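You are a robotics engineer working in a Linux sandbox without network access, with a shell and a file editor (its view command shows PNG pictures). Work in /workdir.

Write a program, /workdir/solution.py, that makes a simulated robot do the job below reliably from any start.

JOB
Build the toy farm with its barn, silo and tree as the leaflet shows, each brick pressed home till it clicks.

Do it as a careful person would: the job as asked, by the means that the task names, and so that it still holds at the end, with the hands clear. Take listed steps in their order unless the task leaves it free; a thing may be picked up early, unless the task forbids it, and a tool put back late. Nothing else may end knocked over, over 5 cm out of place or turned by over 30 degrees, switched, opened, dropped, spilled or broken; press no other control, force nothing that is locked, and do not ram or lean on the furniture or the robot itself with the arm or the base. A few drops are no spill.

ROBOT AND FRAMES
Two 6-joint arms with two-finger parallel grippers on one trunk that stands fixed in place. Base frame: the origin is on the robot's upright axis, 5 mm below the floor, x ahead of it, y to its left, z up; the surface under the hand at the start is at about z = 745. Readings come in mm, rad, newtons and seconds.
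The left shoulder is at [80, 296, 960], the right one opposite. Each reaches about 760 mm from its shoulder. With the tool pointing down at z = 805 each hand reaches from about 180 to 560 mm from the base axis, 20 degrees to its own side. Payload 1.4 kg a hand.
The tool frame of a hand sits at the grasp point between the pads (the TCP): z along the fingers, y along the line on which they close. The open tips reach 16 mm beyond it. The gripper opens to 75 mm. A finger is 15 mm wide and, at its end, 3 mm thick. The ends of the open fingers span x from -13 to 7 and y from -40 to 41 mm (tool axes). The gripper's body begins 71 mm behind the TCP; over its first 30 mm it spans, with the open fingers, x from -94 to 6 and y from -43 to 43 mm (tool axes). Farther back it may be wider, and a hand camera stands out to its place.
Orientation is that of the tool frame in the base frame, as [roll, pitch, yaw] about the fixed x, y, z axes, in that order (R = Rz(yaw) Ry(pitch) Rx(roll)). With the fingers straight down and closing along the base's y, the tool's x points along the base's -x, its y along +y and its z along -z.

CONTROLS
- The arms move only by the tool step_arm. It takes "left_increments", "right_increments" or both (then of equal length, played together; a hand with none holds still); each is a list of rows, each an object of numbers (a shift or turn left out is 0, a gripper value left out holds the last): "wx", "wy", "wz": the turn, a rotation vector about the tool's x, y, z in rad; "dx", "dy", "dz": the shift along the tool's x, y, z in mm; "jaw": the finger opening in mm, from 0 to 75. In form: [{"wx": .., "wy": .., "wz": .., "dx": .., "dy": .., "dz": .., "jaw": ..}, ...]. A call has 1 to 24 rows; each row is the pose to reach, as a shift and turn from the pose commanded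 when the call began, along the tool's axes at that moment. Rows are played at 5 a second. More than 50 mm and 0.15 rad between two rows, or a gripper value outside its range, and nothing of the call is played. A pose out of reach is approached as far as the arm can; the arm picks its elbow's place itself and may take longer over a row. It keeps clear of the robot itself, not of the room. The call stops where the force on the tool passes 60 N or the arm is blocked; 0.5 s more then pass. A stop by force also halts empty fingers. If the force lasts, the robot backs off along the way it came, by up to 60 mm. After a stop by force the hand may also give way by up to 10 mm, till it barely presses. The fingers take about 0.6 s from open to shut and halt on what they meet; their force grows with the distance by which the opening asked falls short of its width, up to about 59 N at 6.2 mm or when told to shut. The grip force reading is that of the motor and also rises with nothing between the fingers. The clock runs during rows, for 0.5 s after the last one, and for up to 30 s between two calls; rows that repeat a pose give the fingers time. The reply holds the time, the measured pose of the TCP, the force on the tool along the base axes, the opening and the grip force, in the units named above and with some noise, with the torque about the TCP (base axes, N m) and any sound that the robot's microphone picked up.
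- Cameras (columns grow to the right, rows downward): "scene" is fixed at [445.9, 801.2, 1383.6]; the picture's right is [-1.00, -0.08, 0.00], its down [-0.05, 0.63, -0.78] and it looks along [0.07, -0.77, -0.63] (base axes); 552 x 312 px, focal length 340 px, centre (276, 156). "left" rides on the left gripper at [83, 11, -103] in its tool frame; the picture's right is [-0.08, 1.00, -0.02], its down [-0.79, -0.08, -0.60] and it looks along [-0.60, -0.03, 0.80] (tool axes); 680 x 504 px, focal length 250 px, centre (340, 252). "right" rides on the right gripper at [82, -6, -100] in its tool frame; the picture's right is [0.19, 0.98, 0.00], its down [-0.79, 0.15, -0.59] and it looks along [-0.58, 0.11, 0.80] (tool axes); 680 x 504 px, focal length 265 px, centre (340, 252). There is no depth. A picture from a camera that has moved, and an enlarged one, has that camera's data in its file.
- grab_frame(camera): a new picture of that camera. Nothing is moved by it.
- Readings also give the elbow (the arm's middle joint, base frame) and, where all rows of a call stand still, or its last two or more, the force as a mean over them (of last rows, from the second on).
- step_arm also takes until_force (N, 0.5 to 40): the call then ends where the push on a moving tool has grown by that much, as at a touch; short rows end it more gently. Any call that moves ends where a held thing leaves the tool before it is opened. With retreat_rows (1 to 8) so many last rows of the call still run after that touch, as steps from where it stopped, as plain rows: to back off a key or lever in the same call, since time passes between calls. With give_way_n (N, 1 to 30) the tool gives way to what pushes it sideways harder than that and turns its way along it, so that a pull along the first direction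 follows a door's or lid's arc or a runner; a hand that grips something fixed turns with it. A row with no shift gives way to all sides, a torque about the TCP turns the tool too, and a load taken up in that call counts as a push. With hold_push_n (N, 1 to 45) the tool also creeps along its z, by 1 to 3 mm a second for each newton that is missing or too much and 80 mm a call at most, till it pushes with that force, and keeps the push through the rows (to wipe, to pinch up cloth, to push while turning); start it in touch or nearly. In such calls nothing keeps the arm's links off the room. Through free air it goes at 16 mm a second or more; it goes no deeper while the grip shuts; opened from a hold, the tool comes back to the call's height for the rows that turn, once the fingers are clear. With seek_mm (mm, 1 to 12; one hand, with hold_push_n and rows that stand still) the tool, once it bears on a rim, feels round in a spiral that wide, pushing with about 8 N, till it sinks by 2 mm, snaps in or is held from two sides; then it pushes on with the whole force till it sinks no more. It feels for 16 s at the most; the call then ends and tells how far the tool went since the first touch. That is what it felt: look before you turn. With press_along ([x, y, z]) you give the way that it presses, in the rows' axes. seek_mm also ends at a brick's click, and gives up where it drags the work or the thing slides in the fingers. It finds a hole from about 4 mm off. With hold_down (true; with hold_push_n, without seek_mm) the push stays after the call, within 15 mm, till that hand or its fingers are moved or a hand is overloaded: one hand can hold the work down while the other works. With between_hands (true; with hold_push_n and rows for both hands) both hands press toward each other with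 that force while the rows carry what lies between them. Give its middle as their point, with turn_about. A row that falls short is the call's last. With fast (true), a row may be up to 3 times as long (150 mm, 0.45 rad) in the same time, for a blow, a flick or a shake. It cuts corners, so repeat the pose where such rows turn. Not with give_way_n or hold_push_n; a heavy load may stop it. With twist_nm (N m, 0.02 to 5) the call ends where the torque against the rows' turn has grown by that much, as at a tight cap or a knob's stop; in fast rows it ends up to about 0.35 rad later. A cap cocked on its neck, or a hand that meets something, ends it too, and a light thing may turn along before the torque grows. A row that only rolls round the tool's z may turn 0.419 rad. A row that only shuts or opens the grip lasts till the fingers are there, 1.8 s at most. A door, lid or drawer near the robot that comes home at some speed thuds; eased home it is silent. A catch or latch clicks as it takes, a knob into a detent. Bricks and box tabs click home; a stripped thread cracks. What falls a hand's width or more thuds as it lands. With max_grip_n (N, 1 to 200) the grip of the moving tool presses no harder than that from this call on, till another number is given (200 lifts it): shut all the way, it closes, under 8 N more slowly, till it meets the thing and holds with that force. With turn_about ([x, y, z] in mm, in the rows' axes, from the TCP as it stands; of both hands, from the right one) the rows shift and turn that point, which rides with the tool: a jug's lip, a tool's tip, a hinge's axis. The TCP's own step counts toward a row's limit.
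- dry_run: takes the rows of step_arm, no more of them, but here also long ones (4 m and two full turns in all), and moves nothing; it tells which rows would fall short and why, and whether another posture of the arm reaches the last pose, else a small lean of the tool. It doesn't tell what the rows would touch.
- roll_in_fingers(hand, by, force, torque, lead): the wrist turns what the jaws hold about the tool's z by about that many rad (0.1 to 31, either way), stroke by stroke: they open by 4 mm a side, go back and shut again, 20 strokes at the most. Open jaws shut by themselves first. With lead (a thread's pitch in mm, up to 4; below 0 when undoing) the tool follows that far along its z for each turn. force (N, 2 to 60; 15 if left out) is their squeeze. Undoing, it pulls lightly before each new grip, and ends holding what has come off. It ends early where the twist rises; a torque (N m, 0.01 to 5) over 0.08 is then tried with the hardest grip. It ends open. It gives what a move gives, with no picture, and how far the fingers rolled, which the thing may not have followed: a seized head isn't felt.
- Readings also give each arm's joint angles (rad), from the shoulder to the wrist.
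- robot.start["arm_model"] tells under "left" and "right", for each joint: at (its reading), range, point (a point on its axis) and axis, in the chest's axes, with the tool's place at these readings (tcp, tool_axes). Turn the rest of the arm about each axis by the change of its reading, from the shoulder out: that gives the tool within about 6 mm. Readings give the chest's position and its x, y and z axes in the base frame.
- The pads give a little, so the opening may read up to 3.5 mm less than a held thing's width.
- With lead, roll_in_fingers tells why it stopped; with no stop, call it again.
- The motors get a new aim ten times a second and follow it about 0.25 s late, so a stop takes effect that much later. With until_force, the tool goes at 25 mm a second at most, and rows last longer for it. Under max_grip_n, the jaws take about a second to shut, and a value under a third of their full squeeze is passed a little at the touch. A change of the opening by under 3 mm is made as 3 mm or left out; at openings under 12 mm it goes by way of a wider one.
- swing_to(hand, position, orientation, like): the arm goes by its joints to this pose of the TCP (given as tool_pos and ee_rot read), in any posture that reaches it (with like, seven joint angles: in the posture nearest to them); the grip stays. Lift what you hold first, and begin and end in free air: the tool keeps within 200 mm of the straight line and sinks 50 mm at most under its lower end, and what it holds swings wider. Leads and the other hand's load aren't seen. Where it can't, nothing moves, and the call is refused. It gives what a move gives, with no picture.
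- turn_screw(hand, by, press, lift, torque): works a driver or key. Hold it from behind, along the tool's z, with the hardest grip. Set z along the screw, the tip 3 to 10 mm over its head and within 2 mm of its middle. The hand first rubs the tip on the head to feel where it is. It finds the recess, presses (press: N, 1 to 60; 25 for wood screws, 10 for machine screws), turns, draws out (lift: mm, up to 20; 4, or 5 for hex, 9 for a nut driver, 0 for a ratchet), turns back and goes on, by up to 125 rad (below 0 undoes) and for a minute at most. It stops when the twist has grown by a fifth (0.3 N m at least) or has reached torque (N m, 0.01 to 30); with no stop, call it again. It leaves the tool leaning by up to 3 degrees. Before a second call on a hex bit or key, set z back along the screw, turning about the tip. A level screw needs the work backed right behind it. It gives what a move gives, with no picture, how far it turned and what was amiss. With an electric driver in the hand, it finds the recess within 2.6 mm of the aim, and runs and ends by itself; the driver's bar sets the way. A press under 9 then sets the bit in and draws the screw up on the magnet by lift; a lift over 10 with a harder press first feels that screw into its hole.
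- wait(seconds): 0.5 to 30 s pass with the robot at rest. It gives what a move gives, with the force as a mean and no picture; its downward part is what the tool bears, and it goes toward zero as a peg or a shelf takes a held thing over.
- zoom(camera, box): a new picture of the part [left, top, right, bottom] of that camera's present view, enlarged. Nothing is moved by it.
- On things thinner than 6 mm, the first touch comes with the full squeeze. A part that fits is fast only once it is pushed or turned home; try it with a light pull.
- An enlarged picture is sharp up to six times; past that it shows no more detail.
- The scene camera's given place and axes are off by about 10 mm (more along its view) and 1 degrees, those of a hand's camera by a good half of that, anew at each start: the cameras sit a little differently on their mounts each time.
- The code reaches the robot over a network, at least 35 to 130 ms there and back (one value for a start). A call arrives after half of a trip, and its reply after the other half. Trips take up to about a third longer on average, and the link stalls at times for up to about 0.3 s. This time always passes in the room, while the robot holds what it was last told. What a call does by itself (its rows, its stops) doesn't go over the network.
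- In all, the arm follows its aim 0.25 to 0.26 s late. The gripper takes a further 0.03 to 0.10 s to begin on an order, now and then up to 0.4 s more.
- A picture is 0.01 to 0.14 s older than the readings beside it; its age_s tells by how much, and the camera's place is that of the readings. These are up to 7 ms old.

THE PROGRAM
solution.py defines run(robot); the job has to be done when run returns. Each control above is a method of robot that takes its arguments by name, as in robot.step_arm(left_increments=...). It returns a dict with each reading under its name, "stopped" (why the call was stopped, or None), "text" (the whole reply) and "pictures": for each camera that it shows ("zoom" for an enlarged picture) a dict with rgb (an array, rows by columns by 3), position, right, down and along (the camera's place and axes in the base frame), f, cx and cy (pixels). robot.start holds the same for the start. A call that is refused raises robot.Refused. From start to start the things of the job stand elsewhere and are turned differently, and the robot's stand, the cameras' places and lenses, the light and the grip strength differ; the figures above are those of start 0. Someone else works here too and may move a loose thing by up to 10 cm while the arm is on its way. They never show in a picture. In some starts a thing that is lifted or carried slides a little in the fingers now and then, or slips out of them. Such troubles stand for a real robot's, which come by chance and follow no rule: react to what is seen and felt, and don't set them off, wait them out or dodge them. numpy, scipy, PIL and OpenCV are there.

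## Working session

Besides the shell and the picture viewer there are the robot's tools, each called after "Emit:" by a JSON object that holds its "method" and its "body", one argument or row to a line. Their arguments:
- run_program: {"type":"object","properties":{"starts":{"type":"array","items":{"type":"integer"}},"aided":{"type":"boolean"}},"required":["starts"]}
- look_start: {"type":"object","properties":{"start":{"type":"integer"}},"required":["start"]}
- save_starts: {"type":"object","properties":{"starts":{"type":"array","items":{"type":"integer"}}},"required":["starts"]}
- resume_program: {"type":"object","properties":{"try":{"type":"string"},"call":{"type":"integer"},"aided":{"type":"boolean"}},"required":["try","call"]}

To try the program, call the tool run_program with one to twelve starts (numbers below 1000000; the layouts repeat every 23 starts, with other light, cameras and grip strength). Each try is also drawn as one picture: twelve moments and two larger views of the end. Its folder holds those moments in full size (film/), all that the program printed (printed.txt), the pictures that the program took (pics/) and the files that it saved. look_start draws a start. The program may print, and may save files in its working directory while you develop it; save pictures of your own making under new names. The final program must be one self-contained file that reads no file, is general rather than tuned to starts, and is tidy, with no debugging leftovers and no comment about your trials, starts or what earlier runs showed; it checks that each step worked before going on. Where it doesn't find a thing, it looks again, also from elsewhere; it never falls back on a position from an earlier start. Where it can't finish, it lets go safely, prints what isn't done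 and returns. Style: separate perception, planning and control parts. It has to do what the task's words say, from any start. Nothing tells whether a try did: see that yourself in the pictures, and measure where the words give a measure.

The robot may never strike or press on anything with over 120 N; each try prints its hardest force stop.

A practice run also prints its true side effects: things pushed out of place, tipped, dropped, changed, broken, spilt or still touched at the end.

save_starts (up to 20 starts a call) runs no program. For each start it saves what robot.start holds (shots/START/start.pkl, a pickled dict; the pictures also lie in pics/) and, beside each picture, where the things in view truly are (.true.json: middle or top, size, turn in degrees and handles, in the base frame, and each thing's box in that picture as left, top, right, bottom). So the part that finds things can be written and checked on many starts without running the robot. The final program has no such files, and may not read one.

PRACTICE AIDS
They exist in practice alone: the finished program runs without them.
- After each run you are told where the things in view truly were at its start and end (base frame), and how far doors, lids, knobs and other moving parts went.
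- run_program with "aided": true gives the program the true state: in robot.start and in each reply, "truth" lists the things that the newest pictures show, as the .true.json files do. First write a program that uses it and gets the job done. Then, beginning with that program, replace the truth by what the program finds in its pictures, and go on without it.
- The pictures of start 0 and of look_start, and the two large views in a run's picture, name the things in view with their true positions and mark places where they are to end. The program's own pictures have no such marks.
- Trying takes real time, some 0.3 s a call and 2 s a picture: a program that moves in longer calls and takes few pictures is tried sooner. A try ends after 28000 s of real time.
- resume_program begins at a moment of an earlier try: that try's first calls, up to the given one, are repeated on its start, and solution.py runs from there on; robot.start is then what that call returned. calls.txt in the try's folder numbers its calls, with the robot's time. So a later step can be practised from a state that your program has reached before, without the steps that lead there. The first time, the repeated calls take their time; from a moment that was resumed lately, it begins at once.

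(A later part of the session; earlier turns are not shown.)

```bash
cd /workdir && ls runs/048_start221 && cat runs/048_start221/printed.txt | head -30; sed -n 1,470p solution.py
```

```text
"""Builds the brick farm (barn, silo and tree) on its base plate.

Parts of this file: geometry, the pieces and the leaflet's design, perception, control,
planning, and the job that ties them together. Lengths are in mm and angles in rad.
"""
import copy
import itertools
import re
from dataclasses import dataclass

import cv2
import numpy as np
from scipy.optimize import least_squares
from scipy.spatial import ConvexHull
from scipy.spatial.transform import Rotation

# ======================================================================================
# Geometry
# ======================================================================================

DEG = np.pi / 180
UP = np.array([0.0, 0.0, 1.0])


def rotation(vector):
    return cv2.Rodrigues(np.asarray(vector, float))[0]


def rotation_vector(matrix):
    return Rotation.from_matrix(matrix[:3, :3]).as_rotvec()


def pose(turn=None, shift=(0, 0, 0)):
    frame = np.tile(np.eye(4), np.shape(shift)[:-1] + (1, 1))
    if turn is not None:
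        frame[..., :3, :3] = turn[..., :3, :3]
    frame[..., :3, 3] = shift
    return frame


def flat_pose(x, y, z, yaw=0.0):
    return pose(rotation(UP * yaw), (x, y, z))


def twist_pose(twist):
    """The pose for six numbers: a shift, then a rotation vector."""
    return pose(rotation(twist[3:]), twist[:3])


def pose_twist(frame):
    return np.r_[frame[:3, 3], rotation_vector(frame)]


def pose_gap(frame, goal):
    """The shift and the rotation vector, in base axes, that take a frame to a goal."""
    return np.r_[goal[:3, 3] - frame[:3, 3], rotation_vector(goal[:3, :3] @ frame[:3, :3].T)]


def about_same(frame, other):
    gap = pose_gap(frame, other)
    return norm(gap[:2]) < 14 and abs(gap[5]) < 7 * DEG


def inverse(frame):
    return pose(frame[:3, :3].T, -frame[:3, :3].T @ frame[:3, 3])


def apply(frame, points):
    return np.asarray(points) @ frame[:3, :3].T + frame[:3, 3]


def shifted(frame, shift):
    return pose(frame, frame[..., :3, 3] + shift)


def raised(frame, height):
    return shifted(frame, UP * height)


def yaw_of(frame):
    return np.arctan2(frame[1, 0] - frame[0, 1], frame[0, 0] + frame[1, 1])


def lean_of(frame):
    return np.arccos(np.clip(frame[2, 2], -1, 1))


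def wrap(angle, period=2 * np.pi):
    return (angle + period / 2) % period - period / 2


def norm(vectors):
    return np.linalg.norm(vectors, axis=-1)


def unit(vectors):
    return vectors / (norm(vectors)[..., None] + 1e-12)


def direction(angle):
    """Level unit vectors at the given angles from the x axis."""
    return np.stack([np.cos(angle), np.sin(angle), np.zeros_like(angle)], -1)


def inside_by(outline, points):
    """How far points lie inside the hull of an outline, seen from above; below 0 they are outside."""
    sides = ConvexHull(outline[:, :2]).equations
    return -(points[..., :2] @ sides[:, :2].T + sides[:, 2]).max(-1)


# ======================================================================================
# The pieces and the leaflet's design
# ======================================================================================

PITCH = 16.0
BRICK_HEIGHT = 19.2
PLATE_HEIGHT = 6.4
SIDE_PLAY = 0.25
ROUND_PLAY = 0.37
UNDER_PLAY = 0.25
SLOPE_LIP = 7.2
STUD_HEIGHT = 4.2
STUD_RADIUS = 4.6
STUD_BORE = 2.9
WALL_THICKNESS = 2.9
TUBE_RADIUS = 6.4


class Shape:
    """A piece's form. Its frame lies in the middle of the underside, with z up."""

    def __init__(self, columns, rows, height, form="box"):
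        self.columns, self.rows, self.height, self.form = columns, rows, height, form
        self.half = np.array([columns, rows]) * PITCH / 2 - (ROUND_PLAY if form == "round" else SIDE_PLAY)
        self.radius = self.half[0] if form == "round" else norm(self.half)
        self.period = 2 * np.pi if form == "slope" else np.pi / 2 if columns == rows else np.pi
        self.centre = np.array([-2.5, 0, 0.43 * height] if form == "slope" else [0, 0, 0.5 * height])
        studded = {"tile": 0, "slope": 1}.get(form, columns)
        self.top = height + STUD_HEIGHT * bool(studded)
        self.studs = np.array([[(i - (columns - 1) / 2) * PITCH, (j - (rows - 1) / 2) * PITCH, self.top]
                               for i in range(studded) for j in range(rows)]).reshape(-1, 3)
        x, y = self.half
        if form == "round":
            rim = direction(np.arange(16) * np.pi / 8) * x
            self.corners, self.lines = np.vstack([rim + UP * UNDER_PLAY, rim + UP * height]), []
            return
        profile = [(-x, UNDER_PLAY), (x, UNDER_PLAY), (x, height), (-x, height)]
        if form == "slope":
            profile[2:3] = [(x, SLOPE_LIP), (0, height)]
        ends = [np.array([[a, side, b] for a, b in profile]) for side in (-y, y)]
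        self.corners = np.vstack(ends)
        self.lines = list(zip(*ends)) + [line for end in ends for line in zip(end, np.roll(end, 1, 0))]

    @property
    def outline(self):
        """Points whose hull holds the piece with its studs."""
        rims = self.studs[:, None] + STUD_RADIUS * direction(np.arange(8) * np.pi / 4)
        return np.vstack([self.corners, rims.reshape(-1, 3)])

    @property
    def skin(self):
        """Points spread over the piece's body."""
        corners = self.corners[::len(self.corners) // 32 + 1]
        return np.unique((corners[:, None] * 2 + corners).reshape(-1, 3) / 3, axis=0)


BASE = Shape(10, 8, PLATE_HEIGHT)
WALL = Shape(2, 3, BRICK_HEIGHT)
SQUARE = Shape(2, 2, BRICK_HEIGHT)
BEAM = Shape(4, 2, BRICK_HEIGHT)
LOFT = Shape(6, 3, PLATE_HEIGHT)
SLOPE = Shape(2, 3, BRICK_HEIGHT, "slope")
TILE = Shape(2, 3, PLATE_HEIGHT, "tile")
ROUND = Shape(2, 2, BRICK_HEIGHT, "round")

SHAPES = {
    "red brick": WALL, "yellow brick": SQUARE, "white plate": LOFT, "grey slope": SLOPE,
    "white tile": TILE, "blue round": ROUND, "white round": ROUND, "grey round": ROUND,
    "brown round": ROUND, "green beam": BEAM, "green brick": SQUARE,
}


class Step:
    """One piece of the leaflet: its first column and row of studs, and its level in plate heights."""

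    def __init__(self, number, kind, column, row, level, yaw=0.0):
        self.number, self.kind, self.shape = number, kind, SHAPES[kind]
        self.seat = flat_pose((column + (self.shape.columns - BASE.columns) / 2) * PITCH,
                              (row + (self.shape.rows - BASE.rows) / 2) * PITCH,
                              level * PLATE_HEIGHT, yaw)

    def __str__(self):
        return f"{self.kind} of step {self.number}"

    def bears(self, other):
        gap = other.seat[:3, 3] - self.seat[:3, 3]
        return abs(gap[2] - self.shape.height) < 1 and (np.abs(gap[:2]) < self.shape.half + other.shape.half).all()


# Columns run to the right and rows upward in the leaflet's view from above.
DESIGN = [
    Step(2, "red brick", 0, 4, 1), Step(2, "yellow brick", 2, 5, 1), Step(2, "red brick", 4, 4, 1),
    Step(3, "red brick", 0, 4, 4), Step(3, "red brick", 4, 4, 4),
    Step(4, "white plate", 0, 4, 7),
    Step(5, "grey slope", 0, 4, 8, np.pi), Step(5, "red brick", 2, 4, 8), Step(5, "grey slope", 4, 4, 8),
    Step(6, "grey slope", 1, 4, 11, np.pi), Step(6, "grey slope", 3, 4, 11),
    Step(7, "white tile", 2, 4, 14),
    Step(8, "blue round", 8, 5, 1), Step(8, "white round", 8, 5, 4),
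    Step(9, "blue round", 8, 5, 7), Step(9, "white round", 8, 5, 10), Step(9, "grey round", 8, 5, 13),
    Step(10, "brown round", 7, 0, 1), Step(10, "green beam", 6, 0, 4), Step(10, "green brick", 7, 0, 7),
]
TOP_PIECES = [step for step in DESIGN if not any(map(step.bears, DESIGN))]


class Model:
    """Upright pieces that are joined: the solids they fill and the edges they show."""

    def __init__(self, parts, loose=False):
        self.parts = parts
        self.prisms, self.drums, edges = [], [], []
        for shape, seat in parts:
            if shape.form == "round":
                self.drums.append([*seat[:3, 3] + UP * UNDER_PLAY, shape.radius, shape.height - UNDER_PLAY])
                edges += [self._circle(seat[:3, 3] + UP * z, shape.radius, 48, 0) for z in (UNDER_PLAY, shape.height)]
            else:
                planes = ConvexHull(apply(seat, shape.corners)).equations
                self.prisms.append(np.unique(planes.round(5), axis=0))
                edges += [self._line(*apply(seat, line)) for line in shape.lines]
        self.cylinders = np.reshape(self.drums, (-1, 5))
        self.studs = np.vstack([apply(seat, shape.studs) for shape, seat in parts])
        self.studs = self.studs[self.distance(self.studs) > 0]
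        for stud in self.studs:
            edges += [self._circle(stud, STUD_RADIUS, 16, -1), self._circle(stud, STUD_BORE, 12, 1)]
        self.edges = np.vstack(edges + (self._underside(parts[0][0]) if loose else []))
        pegs = [[x, y, z - STUD_HEIGHT, STUD_RADIUS, STUD_HEIGHT] for x, y, z in self.studs]
        self.cylinders = np.reshape(self.drums + pegs, (-1, 5))
        corners = np.vstack([apply(seat, shape.outline) for shape, seat in parts])
        self.low, self.high = corners.min(0), corners.max(0)

    # An edge sample is a point, a tangent and a sign: +1 where a stud's top gets brighter
    # outward, -1 where it gets darker, and 0 on the edges of a body.
    @staticmethod
    def _circle(centre, radius, count, sign):
        angles = (np.arange(count) + 0.5) * 2 * np.pi / count
        return np.c_[centre + radius * direction(angles), direction(angles + np.pi / 2), np.full(count, sign)]

    @staticmethod
    def _line(start, end, sign=0):
        count = int(np.clip(norm(end - start) / 2, 2, 30))
        points = start + np.outer((np.arange(count) + 0.5) / count, end - start)
        return np.c_[points, np.tile(unit(end - start), (count, 1)), np.full(count, sign)]

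    def _underside(self, shape):
        """The edges of the hollow in a piece and of the tubes in it. They are seen from below, which turns their signs."""
        if shape.form == "round":
            return [self._circle(UP * UNDER_PLAY, shape.radius - WALL_THICKNESS, 40, -1)]
        corners = np.c_[(shape.half - WALL_THICKNESS) * [[1, 1], [-1, 1], [-1, -1], [1, -1]], np.full(4, UNDER_PLAY)]
        edges = [self._line(start, end, -1) for start, end in zip(corners, np.roll(corners, -1, 0))]
        for column, row in itertools.product(range(1, shape.columns), range(1, shape.rows)):
            tube = np.array([(column - shape.columns / 2) * PITCH, (row - shape.rows / 2) * PITCH, UNDER_PLAY])
            edges += [self._circle(tube, TUBE_RADIUS, 16, 1), self._circle(tube, STUD_RADIUS, 12, -1)]
        return edges

    def distance(self, points):
        """Roughly how far points are from the solids; below 0 inside."""
        x, y, z, radius, height = self.cylinders.T
        beside = np.hypot(points[:, :1] - x, points[:, 1:2] - y) - radius
        nearest = np.maximum(beside, np.abs(points[:, 2:] - z - height / 2) - height / 2).min(1, initial=np.inf)
        for planes in self.prisms:
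            nearest = np.minimum(nearest, (points @ planes[:, :3].T + planes[:, 3]).max(1))
        return nearest

    def hides(self, points, eye, studs=True, slack=0.12):
        """Which points cannot be seen from the eye."""
        rays = eye - points
        hidden = np.zeros(len(points), bool)
        for planes in self.prisms:
            rate = rays @ planes[:, :3].T + 1e-9
            cross = -(points @ planes[:, :3].T + planes[:, 3] + slack) / rate
            hidden |= np.where(rate < 0, cross, 0).max(1).clip(0) < np.where(rate > 0, cross, 1).min(1)
        flat = (rays[:, :2] ** 2).sum(1) + 1e-9
        for x, y, z, radius, height in self.cylinders if studs else self.drums:
            near = np.flatnonzero(~hidden & (np.minimum(points[:, 2], eye[2]) < z + height - slack))
            away, ray = points[near] - [x, y, z], rays[near]
            middle = -(away[:, :2] * ray[:, :2]).sum(1) / flat[near]
            span = middle ** 2 - ((away[:, :2] ** 2).sum(1) - (radius - slack) ** 2) / flat[near]
            half = np.sqrt(span.clip(0))
            low, high = (slack - away[:, 2]) / ray[:, 2], (height - slack - away[:, 2]) / ray[:, 2]
            enter = np.maximum(middle - half, np.minimum(low, high)).clip(0)
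            hidden[near] = enter < np.minimum(middle + half, np.maximum(low, high))
        return hidden

    def edges_seen(self, eye):
        edges = [self.edges]
        for x, y, z, radius, height in self.drums if unit(eye)[2] > 0.4 else self.cylinders:
            away = eye[:2] - [x, y]
            if norm(away) > radius:
                for side in (-1, 1):
                    angle = np.arctan2(away[1], away[0]) + side * np.arccos(radius / norm(away))
                    foot = np.array([x, y, z]) + radius * direction(angle)
                    edges.append(self._line(foot, foot + UP * height))
        edges = np.vstack(edges)
        return edges[~self.hides(edges[:, :3], eye)]


class HeldModel(Model):
    """A piece as it is seen in the hand: so much aslant that what lies behind its studs may be brighter than they are."""

    def edges_seen(self, eye):
        edges = super().edges_seen(eye)
        facing = (np.cross(edges[:, 3:6], UP) * unit(eye - edges[:, :3])).sum(1)
        edges[(edges[:, 6] < 0) & (edges[:, 2] > STUD_HEIGHT) & (facing < -0.15), 6] = 0
        return edges


MODELS = {shape: Model([(shape, pose())], loose=True) for shape in set(SHAPES.values())}
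HELD_MODELS = {shape: HeldModel([(shape, pose())], loose=True) for shape in MODELS}


# ======================================================================================
# The robot's hands and arms
# ======================================================================================

# The grip frame has the tool's axes and lies midway between the ends of the fingers.
TIP_REACH = 16.0
TO_TOOL = pose(None, -UP * TIP_REACH)
FINGER_FRONT = 5.5
FINGER_SPLAY = 0.024
# Along a finger: the distance from its end, its width along -x, and its thickness.
FINGER_PROFILE = np.array([[0, 11.1, 2.8], [15, 26.1, 5.2], [25, 33.1, 6.6], [35, 43, 13], [50, 58, 23], [65, 95, 36]])


def finger_sections(opening, side):
    """The four corners of each cross-section of one finger, in the grip frame."""
    return np.array([[[FINGER_FRONT - a * width, side * (opening / 2 + FINGER_SPLAY * back + b * thickness), -back]
                      for a, b in ((0, 0), (0, 1), (1, 1), (1, 0))]
                     for back, width, thickness in FINGER_PROFILE])


def hand_points(opening, mount):
    """Points all over the fingers, the gripper's body and the camera, in the grip frame."""
    shares = np.linspace(0, 1, 4, endpoint=False)[:, None, None, None]
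    points = [list(itertools.product(np.linspace(-94, 8, 6), np.linspace(-45, 45, 5), (-85, -130, -190)))]
    for side in (-1, 1):
        sections = finger_sections(opening, side)
        sections = np.hstack([sections] + [a * sections[:, :2] + (1 - a) * sections[:, :1:-1] for a in (1 / 3, 2 / 3)])
        points.append((sections[:-1] + shares * np.diff(sections, axis=0)).reshape(-1, 3))
    points.append(apply(mount, list(itertools.product((-18, 0, 18), (-18, 0, 18), (0, -16, -32)))))
    return np.vstack(points)


def hand_pose(point, heading, tilt=0.0):
    """The grip frame at a point, its camera looking along the heading and its fingers tilted that way."""
    return pose(rotation(UP * heading) @ rotation([0, -tilt, 0]) @ np.diag([-1, 1, -1]), point)


# The arms stand on a shelf. The robot keeps balls around a hand's fingers, body and camera off it.
SHELF_MIDDLE, SHELF_HALF = np.array([0, 0, 825]), np.array([152, 421, 27])
FOOT_RADIUS = 47.0
BALL_RADII = [21, 21, 41, 41, 55, 55, 28]


def body_room(grips, opening, mount, foot):
    """How far the hand keeps from the robot's shelf and from the feet of the arms."""
    balls = [[x, side * opening / 2, z, 1] for x, z in ((0, -12), (-16, -65)) for side in (-1, 1)]
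    balls += [[-67, 0, -100, 1], [-28, 0, -93, 1], mount[:, 3] - [0, 0, 18, 0]]
    balls = np.abs(balls @ grips[..., :3, :].swapaxes(-1, -2) - SHELF_MIDDLE)
    room = np.minimum(norm((balls - SHELF_HALF).clip(0)), norm(balls[..., :2] - np.abs(foot[:2])) - FOOT_RADIUS)
    return (room - BALL_RADII).min(-1)


def behind_shelf(points, eye):
    shares = (SHELF_MIDDLE[2] + SHELF_HALF[2] - points[..., 2:]) / (eye[2] - points[..., 2:])
    return (np.abs(points + shares.clip(0, 1) * (eye - points))[..., :2] < SHELF_HALF[:2]).all(-1)


JOINTS = [0, 1, 3, 4, 5, 6]
UPRIGHT = np.array([0, 0, 1, 1, 1, 0]) * np.pi / 2
LINKS_BEFORE = np.triu(np.ones((3, 6)), 2)


class Linkage:
    """An arm's geometry: a turning foot, three links in one plane, and a wrist that leans and rolls."""

    def __init__(self, start, side):
        model = start["arm_model"][side]
        angles, self.limits, points, axes = (np.array(model[key])[JOINTS] for key in ("at", "range", "point", "axis"))
        frame = pose(np.array(start["chest axes"]).T, start["chest position"])
        for joint, change in enumerate(UPRIGHT - angles):
            turn = rotation(unit(axes[joint]) * change)
            frame = frame @ pose(turn, points[joint] - turn @ points[joint])
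            points[joint], axes[joint] = apply(frame, points[joint]), frame[:3, :3] @ axes[joint]
        self.senses = np.sign(axes.sum(1))
        self.foot = points[0]
        wrist = points[4] = [points[5, 0], self.foot[1], points[4, 2]]
        # Within the arm's plane a place is a complex number: outward, and upward.
        in_plane = (points[1:5] - self.foot) @ [1, 0, 1j]
        self.shoulder, self.links = in_plane[0], np.diff(in_plane)
        grip = frame @ pose(np.array(model["tool_axes"]).T, model["tcp"]) @ pose(None, UP * TIP_REACH)
        self.hand = twist_pose(pose_twist(shifted(grip, -np.array(wrist))))

    def forward(self, angles):
        """The grip frame for joint angles, or for each row of them."""
        change = np.reshape(angles - UPRIGHT, (-1, 6)) * self.senses
        pitch = np.cumsum(change[:, 1:4], 1)
        wrist = (self.shoulder + np.exp(-1j * pitch) @ self.links)[:, None]
        turn = Rotation.from_rotvec(UP * change[:, :1]) * Rotation.from_euler("YXZ", np.c_[pitch[:, 2], change[:, 4:]])
        frames = pose(turn.as_matrix(), self.foot + direction(change[:, 0]) * wrist.real + UP * wrist.imag)
        return (frames @ self.hand).reshape(np.shape(angles)[:-1] + (4, 4))

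    def backward(self, grips):
        """Joint angles for grip frames, and about how many mm each has to spare; below 0 it is out of reach."""
        frames = np.reshape(grips, (-1, 4, 4)) @ inverse(self.hand)
        away = frames[:, :3, 3] - self.foot
        bearing = np.arctan2(away[:, 1], away[:, 0])
        turn = Rotation.from_rotvec(-UP * bearing[:, None]).as_matrix() @ frames[:, :3, :3]
        pitch = np.arctan2(turn[:, 0, 2], turn[:, 2, 2])
        lean, roll = -np.arcsin(turn[:, 1, 2].clip(-1, 1)), np.arctan2(turn[:, 1, 0], turn[:, 1, 1])
        span = norm(away[:, :2]) + 1j * away[:, 2] - self.shoulder - self.links[2] * np.exp(-1j * pitch)
        upper, fore = np.abs(self.links[:2])
        stretch = upper + fore - abs(span)
        span *= np.minimum(1, (upper + fore - 3) / abs(span))
        rise = np.arccos(((upper ** 2 + abs(span) ** 2 - fore ** 2) / (2 * upper * abs(span))).clip(-1, 1))
        elbow = upper * np.exp(1j * (np.angle(span) + rise))
        first, second = np.angle(self.links[0] / elbow), np.angle(self.links[1] / (span - elbow))
        angles = UPRIGHT + self.senses * np.c_[bearing, first, second - first, pitch - second, lean, roll]
        angles, spare = self.within_limits(angles), np.minimum(stretch, self.leeway(angles))
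        return angles.reshape(np.shape(grips)[:-2] + (6,)), spare.reshape(np.shape(grips)[:-2])

    def leeway(self, angles):
        """About how many mm the hand can move before a joint meets its limit."""
        return 120 * np.minimum(angles - self.limits[:, 0], self.limits[:, 1] - angles).min(-1)

    def within_limits(self, angles):
        return np.clip(angles, self.limits[:, 0] + 0.01, self.limits[:, 1] - 0.01)

    def loads(self, angles):
        """How hard the arm's own weight turns each joint, about 1 at full stretch."""
        change = (angles - UPRIGHT) * self.senses
        moments = (np.exp(-1j * np.cumsum(change[..., 1:4], -1)) * self.links).real * [2.2, 1.5, 1.8]
        loads = np.zeros(np.shape(angles))
        loads[..., 1:4] = moments @ np.tril(np.ones((3, 3))) / [500, 400, 100]
        loads[..., 4] = -np.sin(change[..., 4])
        return loads * self.senses

    def levers(self, angles, point=None):
        """How each joint shifts a point, by default the grip frame's, and turns it: a column per rad, in base axes."""
        change = (angles - UPRIGHT) * self.senses
        pitch = np.cumsum(change[..., 1:4], -1)
        outward, across = direction(change[..., :1]), direction(change[..., :1] + np.pi / 2)

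        def in_space(places):
            return places.real[..., None] * outward + places.imag[..., None] * UP

        joints = self.foot + in_space(self.shoulder * (np.arange(6) > 0) + (np.exp(-1j * pitch) * self.links) @ LINKS_BEFORE)
        ahead, lean = np.exp(-1j * pitch[..., 2:]), change[..., 4, None, None]
        axes = [UP + 0 * across, across, across, across, in_space(ahead), in_space(1j * ahead) * np.cos(lean) - across * np.sin(lean)]
        axes = np.concatenate(axes, -2) * self.senses[:, None]
        point = self.forward(angles)[..., None, :3, 3] if point is None else point
        return np.concatenate([np.cross(axes, point - joints), axes], -1).swapaxes(-1, -2)


# ======================================================================================
# Perception: pictures, and fitting models to their edges
# ======================================================================================


def sample(image, pixels, smooth=cv2.INTER_LINEAR):
    """An image's values at an array of pixel positions; 0 outside of it."""
    flat = pixels.reshape(-1, 2)cat: runs/048_start221/printed.txt: No such file or directory
```

```bash
cd /workdir && sed -n 470,960p solution.py
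```

```text
    flat = pixels.reshape(-1, 2)
    grid = np.resize(flat, (len(flat) // 512 + 1, 512, 2)).astype(np.float32)
    values = cv2.remap(image, grid, None, smooth).reshape(-1, *image.shape[2:])
    return values[:len(flat)].reshape(pixels.shape[:-1] + image.shape[2:])


class View:
    """A picture with its camera's pose, its gradients, and the part that the hand leaves clear."""

    def __init__(self, picture, camera):
        self.camera, self.focal = camera, picture["f"]
        self.centre = np.array([picture["cx"], picture["cy"]]) - 0.5
        self.image = cv2.GaussianBlur(picture["rgb"].astype(np.float32), (0, 0), 0.8)
        self.across = cv2.Scharr(self.image, -1, 1, 0, scale=1 / 32)
        self.down = cv2.Scharr(self.image, -1, 0, 1, scale=1 / 32)
        self.clear = np.zeros(self.image.shape[:2], np.uint8)
        self.clear[3:-3, 3:-3] = 1

        def total(channels):
            return cv2.transform(channels, np.ones((1, 3)))

        xx, yy, xy = total(self.across ** 2), total(self.down ** 2), total(self.across * self.down)
        grain = np.sqrt(np.percentile((xx + yy)[::4, ::4], 30))
        floor = (0.3 + grain + 0.002 * cv2.blur(total(self.image), (9, 9))) ** 2
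        # Two channels for the direction of an edge (at twice its angle), two for the way it gets brighter.
        strength = xx + yy + floor
        root = np.sqrt(2.4 * strength)
        self.field = cv2.merge([(xx - yy) / strength, 2 * xy / strength,
                                total(self.across) / root, total(self.down) / root])

    @property
    def eye(self):
        return self.camera[:3, 3]

    def project(self, points):
        local = apply(inverse(self.camera), points)
        return local[..., :2] / np.maximum(local[..., 2:], 1.0) * self.focal + self.centre

    def on_level(self, pixels, level):
        rays = np.c_[(pixels - self.centre) / self.focal, np.ones(len(pixels))] @ self.camera[:3, :3].T
        return self.eye + rays * ((level - self.eye[2]) / np.minimum(rays[:, 2:], -0.2))

    def pixels_per_mm(self, point):
        return self.focal / max(apply(inverse(self.camera), point)[2], 30.0)

    def sees(self, points):
        return sample(self.clear, self.project(points), cv2.INTER_NEAREST) > 0

    def region(self, corners, margin=None):
        """Which pixels a convex body takes up."""
        outline = cv2.convexHull(self.project(corners).clip(-8000, 8000).round().astype(np.int32))
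        mask = cv2.fillConvexPoly(np.zeros_like(self.clear), outline, 1)
        if margin is not None:
            cv2.polylines(mask, [outline], True, 1, max(3, round(2 * margin * self.focal / 140)))
        return mask > 0

    def cover(self, corners, margin=1.5):
        self.clear[self.region(corners, margin)] = 0

    def without(self, bodies):
        view = copy.copy(self)
        view.clear = self.clear * ~np.any([self.region(corners) for corners in bodies], 0)
        return view

    def shrunk(self, scale):
        image = cv2.resize(self.image, None, fx=scale, fy=scale, interpolation=cv2.INTER_AREA)
        cx, cy = (self.centre + 0.5) * scale
        view = View({"rgb": image, "f": self.focal * scale, "cx": cx, "cy": cy}, self.camera)
        view.clear &= cv2.resize(self.clear, view.clear.shape[::-1], interpolation=cv2.INTER_NEAREST)
        return view

    def cover_hand(self, grip, opening):
        for side in (-1, 1):
            sections = apply(grip, finger_sections(opening, side))
            for lower, upper in zip(sections, sections[1:]):
                self.cover(np.vstack([lower, upper]))
        self.cover(apply(grip, list(itertools.product((-94, 8), (-60, 60), (-62, -130)))))

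    def colour_at(self, points):
        return np.median(sample(self.image, self.project(points)), 0)

    def trace(self, edges, place):
        """Those edge samples that are in view, with their pixels and their normals in the picture."""
        edges = edges[self.sees(apply(place, edges[:, :3]))]
        pixels = self.project(apply(place, edges[:, :3]))
        along = unit(self.project(apply(place, edges[:, :3] + 0.1 * edges[:, 3:6])) - pixels)
        return edges, pixels, np.c_[-along[:, 1], along[:, 0]]

    def agreement(self, edges, pixels, normals, field=None):
        """For each sample, from -1 to 1, how well the picture shows such an edge at the pixels."""
        x, y, sign = normals[:, 0], normals[:, 1], edges[:, 6]
        plain = sign == 0
        wanted = np.c_[(x * x - y * y) * plain, 2 * x * y * plain, x * sign, y * sign].astype(np.float32)
        return np.einsum("...ij,ij->...i", sample(self.field if field is None else field, pixels), wanted)

    def edge_offsets(self, edges, pixels, normals, reach):
        """How far along its normal each sample's edge lies, and whether there is one."""
        steps = np.linspace(-reach, reach, int(np.clip(2 * reach, 4, 14)) * 2 + 1)
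        line = pixels[:, None] + normals[:, None] * steps[:, None]
        aside = np.c_[normals[:, 1], -normals[:, 0]][:, None]
        slope = sum(sample(gradient, line + k * aside, cv2.INTER_CUBIC) * normals[:, axis, None, None]
                    for axis, gradient in enumerate((self.across, self.down)) for k in (-1, 1))
        sign = edges[:, 6:]
        response = np.where(sign == 0, norm(slope), (slope.sum(2) * sign).clip(0) * 0.7) / 2
        before, middle, after = response[:, :-2], response[:, 1:-1], response[:, 2:]
        peaks = (middle > before) & (middle >= after)
        merit = peaks * np.sqrt(middle) * np.exp(-(steps[1:-1] / reach) ** 2)
        best = np.arange(len(edges)), merit.argmax(1)
        fine = (before - after)[best] / np.minimum(2 * (before + after - 2 * middle)[best], -1e-6)
        weight = peaks[best] * middle[best] ** 2 / (middle[best] ** 2 + 2.0)
        return steps[1:-1][best[1]] + fine.clip(-1, 1) * (steps[1] - steps[0]), weight


@dataclass
class Fit:
    """A model's pose in a view, how well its outline and studs agree, and the share of it in view."""
    place: np.ndarray
    outline: float = 0.0
    studs: float = 0.0
    share: float = 0.0

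    @property
    def score(self):
        return (self.outline + self.studs) / 2


def edges_from(view, model, place, shown=None):
    """The edges of a model that face the camera. `shown` tells which points are not hidden by other things."""
    edges = model.edges_seen(apply(inverse(place), view.eye))
    return edges[shown(apply(place, edges[:, :3]))] if shown else edges


def rate(view, edges, place):
    seen, pixels, normals = view.trace(edges, place)
    if len(seen) < 12:
        return Fit(place)
    agreement, plain = view.agreement(seen, pixels, normals), seen[:, 6] == 0
    outline, studs = (agreement[part].mean() if part.sum() > 5 else agreement.mean() for part in (plain, ~plain))
    return Fit(place, outline, studs, len(seen) / len(edges))


def slide_to_edges(view, edges, place, reach):
    """Shifts a model across the picture, by up to `reach` mm, to where it agrees best."""
    edges, pixels, normals = view.trace(edges[::len(edges) // 500 * 2 + 1], place)
    if len(edges) < 12:
        return place, 0.0
    scale = view.pixels_per_mm(apply(place, edges[:, :3].mean(0)))
    stride = max(1.0, 0.4 * scale)
    count = int(reach * scale / stride) + 1
    shifts = np.mgrid[-count:count + 1, -count:count + 1].reshape(2, -1).T * stride
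    field = view.field if stride < 1.5 else cv2.GaussianBlur(view.field, (0, 0), stride / 2)
    merit = view.agreement(edges, pixels + shifts[:, None], normals, field).mean(1)
    return shifted(place, view.camera[:3, :2] @ shifts[merit.argmax()] / scale), merit.max()


def fit_edges(view, edges, place, spread, reaches=(1.5, 1.0, 0.7, 0.5), expected=None):
    """Moves a model onto the picture's edges. `spread` is how far its pose may be from the expected one."""
    expected = place if expected is None else expected
    for reach in reaches:
        seen, pixels, normals = view.trace(edges, place)
        if len(seen) < 12:
            return Fit(place)
        points = seen[:, :3]
        scale = view.pixels_per_mm(apply(place, points.mean(0)))
        window = max(reach * scale, 1.0 + 1.5 * reach)
        offsets, weight = view.edge_offsets(seen, pixels, normals, window)
        nudges = np.diag([0.01] * 3 + [1e-4] * 3)
        slopes = np.stack([((view.project(apply(place @ twist_pose(nudge), points)) - pixels) * normals).sum(1)
                           / nudge.sum() for nudge in nudges], 1)
        noise = 0.4 + 0.08 * scale
        firmness = np.diag(1 / np.asarray(spread, float) ** 2)
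        pull = -firmness @ pose_twist(inverse(expected) @ place)
        change = np.zeros(6)
        for tolerance in (window, window / 2, window / 3, window / 4):
            trust = weight / (1 + ((offsets - slopes @ change) / tolerance) ** 2) ** 2 / noise ** 2
            change = np.linalg.solve(slopes.T * trust @ slopes + firmness, slopes.T * trust @ offsets + pull)
        place = place @ twist_pose(change)
    return rate(view, edges, place)


def finger_edges(opening):
    """The outline of the finger ends as the hand's camera sees it."""
    lines = []
    for side in (-1, 1):
        tip, low, high = finger_sections(opening, side)[:3]
        lines += [(tip[1], low[1]), (low[1], high[1]), (tip[0], tip[1]), (tip[0], tip[3]),
                  (tip[3], low[3]), (low[3], high[3])]
    shares = np.linspace(0.1, 0.9, 9)[:, None]
    return np.vstack([np.c_[a + shares * (b - a), np.tile(unit(b - a), (9, 1)), np.zeros(9)] for a, b in lines])


def find_fingers(view, opening):
    """The fit of the grip frame in a view whose camera pose is given in the tool's frame."""
    edges, nominal = finger_edges(opening), pose(None, UP * TIP_REACH)
    sight = unit(nominal[:3, 3] - view.eye)
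    tries = [slide_to_edges(view, edges, shifted(nominal, sight * depth), 20) for depth in range(-36, 37, 2)]
    fits = [fit_edges(view, edges, start, [20] * 3 + [0.4 * DEG] * 3, (2.0, 1.5, 1.0, 0.7, 0.5), nominal)
            for start, _ in sorted(tries, key=lambda result: -result[1])[:6]]
    return max(fits, key=lambda fit: fit.outline)


# ======================================================================================
# Perception: finding the pieces and the base plate
# ======================================================================================

ON_TABLE = np.array([20, 20, 0.7, 0.2 * DEG, 0.2 * DEG, 0.5])
NEAR_TABLE = np.array([20, 20, 5, 0.1 * DEG, 0.1 * DEG, 0.5])
FREE = np.array([20, 20, 20, 0.1, 0.1, 0.5])
FIXED = 0.03 * DEG
SMALL_TURNS = np.array([0, -4, 4]) * DEG
MAP_GRAIN = 0.5


def level_map(view, level):
    """The picture laid out flat at a height: the image, where it is valid, and its corner's place."""
    height, width = view.clear.shape
    border = np.array(list(itertools.product(np.linspace(0, width, 5), np.linspace(0, height, 5))))
    reach = 1.9 * (view.eye[2] - level)
    outline = view.on_level(border, level)[:, :2].clip(view.eye[:2] - reach, view.eye[:2] + reach)
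    corner = outline.min(0)
    size = tuple((np.ptp(outline, axis=0) / MAP_GRAIN).astype(int) + 40)
    lens = np.array([[view.focal, 0, view.centre[0]], [0, view.focal, view.centre[1]], [0, 0, 1]])
    warp = lens @ (inverse(view.camera) @ flat_pose(*corner, level))[:3, [0, 1, 3]] * [MAP_GRAIN, MAP_GRAIN, 1]
    flags = cv2.INTER_LINEAR | cv2.WARP_INVERSE_MAP
    image = cv2.warpPerspective(view.image, warp, size, flags=flags, borderMode=cv2.BORDER_REPLICATE)
    return image, cv2.warpPerspective(view.clear, warp, size, flags=flags), corner


def find_studs(view, level, least=0.3):
    """The pixels of the bright rings that the tops of studs at about this height make."""
    image, valid, corner = level_map(view, level)
    brightness = cv2.GaussianBlur(np.log(cv2.transform(image, np.ones((1, 3))) + 40), (0, 0), 0.6)
    down, across = np.gradient(brightness)
    scale = valid / (np.hypot(down, across) + 0.012)
    y, x = np.mgrid[-13:14, -13:14] * MAP_GRAIN
    r = np.hypot(x, y) + 1e-6
    ring = np.exp(-4 * (r - STUD_BORE) ** 2) / STUD_BORE - np.exp(-4 * (r - STUD_RADIUS) ** 2) / STUD_RADIUS
    ring /= np.abs(ring).sum()
    match = cv2.filter2D(across * scale, -1, ring * x / r) + cv2.filter2D(down * scale, -1, ring * y / r)
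    rows, columns = np.nonzero((match > least) & (match == cv2.dilate(match, np.ones((21, 21)))))
    return view.project(np.c_[np.c_[columns, rows] * MAP_GRAIN + corner, np.full(len(rows), level)])


def stud_groups(points, pitches):
    """Splits studs into square lattices, the largest first: members, their cells, and the lattice's yaw."""
    apart = points[None, :, :2] - points[:, None, :2]
    linked = (norm(apart) > pitches[0]) & (norm(apart) < pitches[1])
    angles = np.arctan2(apart[..., 1], apart[..., 0])
    votes = (np.exp(4j * angles) * linked).sum(1)
    groups, free = [], np.ones(len(points), bool)
    for seed in np.argsort(-np.abs(votes)):
        if not free[seed]:
            continue
        yaw = np.angle(votes[seed] + votes[linked[seed]].sum()) / 4
        cells, queue, free[seed] = {seed: np.zeros(2)}, [seed], False
        for stud in queue:
            for other in np.flatnonzero(linked[stud] & free & (np.abs(wrap(angles[stud] - yaw, np.pi / 2)) < 0.2)):
                cells[other], free[other] = cells[stud] + direction(angles[stud, other] - yaw)[:2].round(), False
                queue.append(other)
        if len(queue) > 1:
            groups.append((queue, np.array(list(cells.values()))))
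    return sorted(groups, key=lambda group: -len(group[0]))


def lattice_frame(cells, points):
    """The level frame in which the points lie at their cells."""
    planned, seen = (cells * PITCH) @ [1, 1j], points[:, :2] @ [1, 1j]
    yaw = np.angle(((seen - seen.mean()) * np.conj(planned - planned.mean())).sum())
    origin = seen.mean() - planned.mean() * np.exp(1j * yaw)
    return flat_pose(origin.real, origin.imag, points[0, 2], yaw)


def lattice_places(shape, cells, least):
    """Every pose in a lattice's frame that puts studs of the shape on at least so many of the cells."""
    for yaw in np.arange(0, shape.period - 0.1, np.pi / 2):
        studs = apply(flat_pose(0, 0, 0, yaw), shape.studs)[:, :2] / PITCH
        span = np.ptp(studs, axis=0).round()
        for first in itertools.product(*(np.arange(cells[:, k].min() - span[k], cells[:, k].max() + 1) for k in (0, 1))):
            count = ((cells >= first) & (cells <= first + span)).all(1).sum()
            if count >= least:
                yield count, flat_pose(*(first - studs.min(0)) * PITCH, -shape.top, yaw)


def colours_of(view, shape, place):
    """The colour of a piece's top, that of its sides, and that of the table around it."""
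    around = direction(np.arange(48) * np.pi / 24)
    rim = around / (1 if shape.form == "round" else np.abs(around).max(1)[:, None]) * np.r_[shape.half, 0]
    top = rim * 0.9 + UP * shape.height
    if len(shape.studs):
        top = (shape.studs[:, None] + around * (STUD_RADIUS + STUD_BORE) / 2).reshape(-1, 3)
    sides = rim + UP * (SLOPE_LIP if shape.form == "slope" else shape.height) * 0.6
    sides = sides[~MODELS[shape].hides(sides, apply(inverse(place), view.eye))]
    table = apply(place, np.vstack([around * (shape.radius + gap) for gap in (12, 20, 28)]))
    table = table[view.sees(table)] if view.sees(table).any() else table
    return [view.colour_at(points) for points in (apply(place, top), apply(place, sides if len(sides) else top), table)]


def tile_places(view, table):
    """Pale patches of a tile's size."""
    image, valid, corner = level_map(view, table + TILE.height)
    blue = cv2.GaussianBlur(np.log(image[::2, ::2, 2] + 10), (0, 0), 0.7)
    pale = blue - cv2.morphologyEx(blue, cv2.MORPH_OPEN, np.ones((45, 45)))
    mask = (pale > 0.2) & (pale > 0.6 * cv2.dilate(pale, np.ones((15, 15)))) & (valid[::2, ::2] > 0)
    mask = cv2.morphologyEx(mask.astype(np.uint8), cv2.MORPH_OPEN, np.ones((5, 5)))
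    for patch in cv2.findContours(mask, cv2.RETR_LIST, cv2.CHAIN_APPROX_SIMPLE)[0]:
        middle, size, angle = cv2.minAreaRect(patch)
        size = np.array(size) * 2 * MAP_GRAIN
        if np.abs(np.sort(size) + 1 - 2 * TILE.half).max() < 7:
            yaw = angle * DEG + (size[0] > size[1]) * np.pi / 2
            yield flat_pose(*(np.array(middle) * 2 * MAP_GRAIN + corner), table, yaw)


def convincing(shape, fit):
    return fit.outline > (0.68 if shape is TILE else 0.5) and fit.studs > 0.33


def in_full_view(view, shape, place):
    """Whether a piece is seen from steeply enough and with room around it, so that its form is certain."""
    away = view.eye - place[:3, 3]
    grown = shape.corners + 4 * np.sign(shape.corners) * [1, 1, 0]
    return norm(away[:2]) + shape.radius < 1.75 * away[2] and view.sees(apply(place, grown)).all()


def find_shapes(view, table):
    """The pieces that stand upright on the table, by their form alone."""
    pixels = find_studs(view, table + WALL.top)
    found = []
    for members, cells in stud_groups(view.on_level(pixels, table + WALL.top), (13.2, 18.5)):
        tries = []
        for shape in (WALL, SQUARE, BEAM, LOFT, SLOPE, ROUND):
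            least = max(2, len(shape.studs) / 2, 0.74 * len(cells))
            if least > len(shape.studs):
                continue
            lattice = lattice_frame(cells, view.on_level(pixels[members], table + shape.top))
            for _, seat in lattice_places(shape, cells, least):
                edges = edges_from(view, MODELS[shape], lattice @ seat)
                place, _ = slide_to_edges(view, edges, lattice @ seat, 0.5)
                tries.append((rate(view, edges, place).score, shape, edges, place))
        tries = sorted(tries, key=lambda entry: -entry[0])[:4]
        found += [(shape, fit_edges(view, edges, place, ON_TABLE)) for _, shape, edges, place in tries]
    found += [(TILE, refit(view, MODELS[TILE], place, ON_TABLE, 4, depths=(0,))) for place in tile_places(view, table)]
    kept = []
    for shape, fit in sorted(found, key=lambda entry: (entry[0] is TILE, -entry[1].score)):
        if convincing(shape, fit) and all(norm(fit.place[:2, 3] - other.place[:2, 3]) > shape.half.min() + rival.half.min() - 4
                                          for rival, other in kept):
            kept.append((shape, fit))
    return kept


def refit(view, model, place, spread, reach, turns=SMALL_TURNS, depths=(0, -3, 3, -6, 6), shown=None):
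    """Finds a model again within `reach` mm of where it is expected, turned or nearer by about one of the choices."""
    sight, first = unit(place[:3, 3] - view.eye), edges_from(view, model, place, shown)
    tries = [slide_to_edges(view, first, shifted(place, sight * depth) @ flat_pose(0, 0, 0, turn), reach)
             for turn, depth in itertools.product(turns, depths)]
    start = max(tries, key=lambda result: result[1])[0]
    rough = fit_edges(view, first, start, spread, (1.5, 1.2, 1.0), expected=place)
    return fit_edges(view, edges_from(view, model, rough.place, shown), rough.place, spread, (0.9, 0.7, 0.5), expected=place)


def between_pads(shape, in_hand):
    """The nearest pose in the grip frame in which a piece lies flat against both pads."""
    across, centre = in_hand[1, :3], pose(None, UP * shape.top / 2)
    squared = np.sign(across) * (np.abs(across) == np.abs(across).max())
    if shape is ROUND and not squared[2]:
        squared = unit(across * [1, 1, 0])
    turn = rotation(unit(np.cross(squared, across)) * np.arccos(min(squared @ across, 1)))
    return pose(in_hand[:3, :3] @ turn, (in_hand @ centre)[:3, 3] * [1, 0, 1]) @ inverse(centre)


def find_held(view, shape, grip, opening, in_hand, shown):
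    """The piece in the fingers, which may have slid or tipped in them."""
    def off_pads(points):
        x, y, z = apply(inverse(grip), points).T
        at_pads = (np.abs(y) > opening / 2 - 1) & (x < FINGER_FRONT + 1.5) & (x > z - 8) & (z < 1.5)
        return ~at_pads & shown(points)

    def fit_near(guess, tilt, reach, depths=(0,)):
        spread = [3, 3, 3, tilt, tilt, 0.2 if shape is ROUND else FIXED]
        turns = SMALL_TURNS if shape is ROUND else (0,)
        return refit(view, HELD_MODELS[shape], grip @ between_pads(shape, guess), spread, reach, turns, depths, off_pads)

    fit = fit_near(in_hand, FIXED, 4, (0, -3, 3))
    tipped = [fit_near(inverse(grip) @ fit.place, 0.1, 0.5)]
    if fit.score < 0.55:
        tipped += [fit_near(pose(rotation([0, pitch, 0])) @ in_hand, 0.1, 12, (0, -5, 5, 10))
                   for pitch in np.arange(-24, 25, 8) * DEG]
    best = max(tipped, key=lambda option: option.score)
    if best.score > fit.score + (0.025 if lean_of(inverse(fit.place) @ best.place) > 1.8 * DEG else 0.08):
        fit = fit_near(inverse(grip) @ best.place, FIXED, 0.5)
    return fit


def on_right_studs(view, model, fit):
    """Studs look alike, so a fit can be whole pitches off. This steps it to where most of the model agrees."""
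    edges, place = edges_from(view, model, fit.place), fit.place
    for _ in range(8):
        options = [place @ flat_pose(x * PITCH, y * PITCH, 0) for x, y in itertools.product((0, -1, 1), repeat=2)]
        place = max(options, key=lambda option: (view.agreement(*view.trace(edges, option)) - 0.3).sum())
        if place is options[0]:
            break
    if norm(place[:3, 3] - fit.place[:3, 3]) < 1:
        return fit
    return fit_edges(view, edges_from(view, model, place), place, FREE, (0.9, 0.6, 0.5))


def find_base(view, model, guess):
    """The base plate with what is built on it, or None. The guess gives its level and settles ties."""
    level = guess[2, 3] + BASE.top
    pixels = find_studs(view, level, 0.36)
    best = None
    for members, cells in stud_groups(view.on_level(pixels, level), (13.8, 18.2))[:2]:
        if len(cells) < 6 or best:
            break
        start = lattice_frame(cells, view.on_level(pixels[members], level))
        spots = np.c_[cells * PITCH, np.zeros(len(cells))]

        def misfit(twist):
            missed = view.project(apply(start @ twist_pose(twist), spots)) - pixels[members]
            return np.r_[missed.ravel(), twist / [50, 50, 15, 0.02, 0.02, 1]]

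        lattice = start @ twist_pose(least_squares(misfit, np.zeros(6), loss="soft_l1", x_scale=FREE).x)
        eye = apply(inverse(lattice), view.eye)
        rays = apply(inverse(lattice), view.on_level(pixels, level)) - eye
        cells = (eye - rays * eye[2] / rays[:, 2:])[:, :2] / PITCH
        cells = cells[norm(cells - cells.round()) < 0.1].round()
        if len(cells) < 6:
            continue
        places = sorted(lattice_places(BASE, cells, 0.7 * len(cells)), key=lambda entry: -entry[0])
        tries = []
        for count, seat in places:
            for yaw in (0, np.pi) * int(count >= places[0][0] - 1):
                place = lattice @ seat @ flat_pose(0, 0, 0, yaw)
                studs = BASE.studs[view.sees(apply(place, BASE.studs))]
                missing = (~model.hides(studs, apply(inverse(place), view.eye), studs=False)).sum() - count
                same_way = abs(wrap(yaw_of(place) - yaw_of(guess))) < np.pi / 2
                favour = same_way * (0.5 + (norm(place[:2, 3] - guess[:2, 3]) < 8))
                tries.append((count - 0.5 * max(missing, 0) + 2 * favour, favour, place))
        tries = sorted(tries, key=lambda entry: -entry[0])[:4]
        fits = []
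        for merit, favour, place in tries:
            if merit > tries[0][0] - 4 and (favour or len(model.parts) > 1):
                edges = edges_from(view, model, place)
                fits.append((rate(view, edges, place).score + 0.02 * favour, edges, place))
        if fits:
            fit = fit_edges(view, *max(fits, key=lambda entry: entry[0])[1:], FREE, (0.9, 0.6, 0.5))
            fit = on_right_studs(view, model, fit)
            best = fit if fit.studs > 0.45 and fit.outline > 0.35 and fit.share > 0.5 else None
    return best


# ======================================================================================
# Perception: finding a piece that has fallen, however it lies
# ======================================================================================

LOOSE = np.array([20, 20, 20, 0.5, 0.5, 0.5])
AS_IT_LAY = np.array([20, 20, 20, 0.3 * DEG, 0.3 * DEG, 0.3 * DEG])
LEANS = np.array([0, 20, 45, 68, 90, 115, 140, 160, 180]) * DEG


def tone(colours):
    """Colours in a measure in which light and shade count for little."""
    return np.log(colours + 15) @ np.array([[0.12, 1, 0], [0.12, -1, 1], [0.12, 0, -1]], np.float32)


def tone_gap(tones, samples):
    return np.min([norm(tones - sample) for sample in samples], 0)


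def patches(likeness, shape, scale):
    """The pixels of the patches of about a shape's size that stand out in a map of likeness, the clearest first."""
    size = (16 + shape.radius) * scale / 4
    small = cv2.resize((2 * likeness - 0.8).clip(0), None, fx=0.25, fy=0.25, interpolation=cv2.INTER_AREA)
    strength = cv2.GaussianBlur(small, (0, 0), size / 4) - cv2.GaussianBlur(small, (0, 0), 0.8 * size)
    peaks = (strength > 0.17) & (strength == cv2.dilate(strength, np.ones((int(size) + 1,) * 2)))
    return np.argwhere(peaks)[np.argsort(-strength[peaks]), ::-1] * 4 + 1.5


def attitudes(shape):
    """Turns spread over all the ways in which a piece can lie or lean."""
    period = 0.1 if shape is ROUND else shape.period - 0.1
    for lean in LEANS:
        level = np.sin(lean) < 0.1
        for spin in np.arange(0, 0.1 if level else period, np.pi / 2):
            for yaw in np.arange(0, period if level else 6.2, 15 * DEG):
                yield rotation(UP * yaw) @ rotation([0, lean, 0]) @ rotation(UP * (-yaw if shape is ROUND else spin))


def distinct(tries, count):
    """The best few of some pairs of merit and pose that differ from each other."""
    kept = []
    for merit, frame in sorted(tries, key=lambda entry: -entry[0]):
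```

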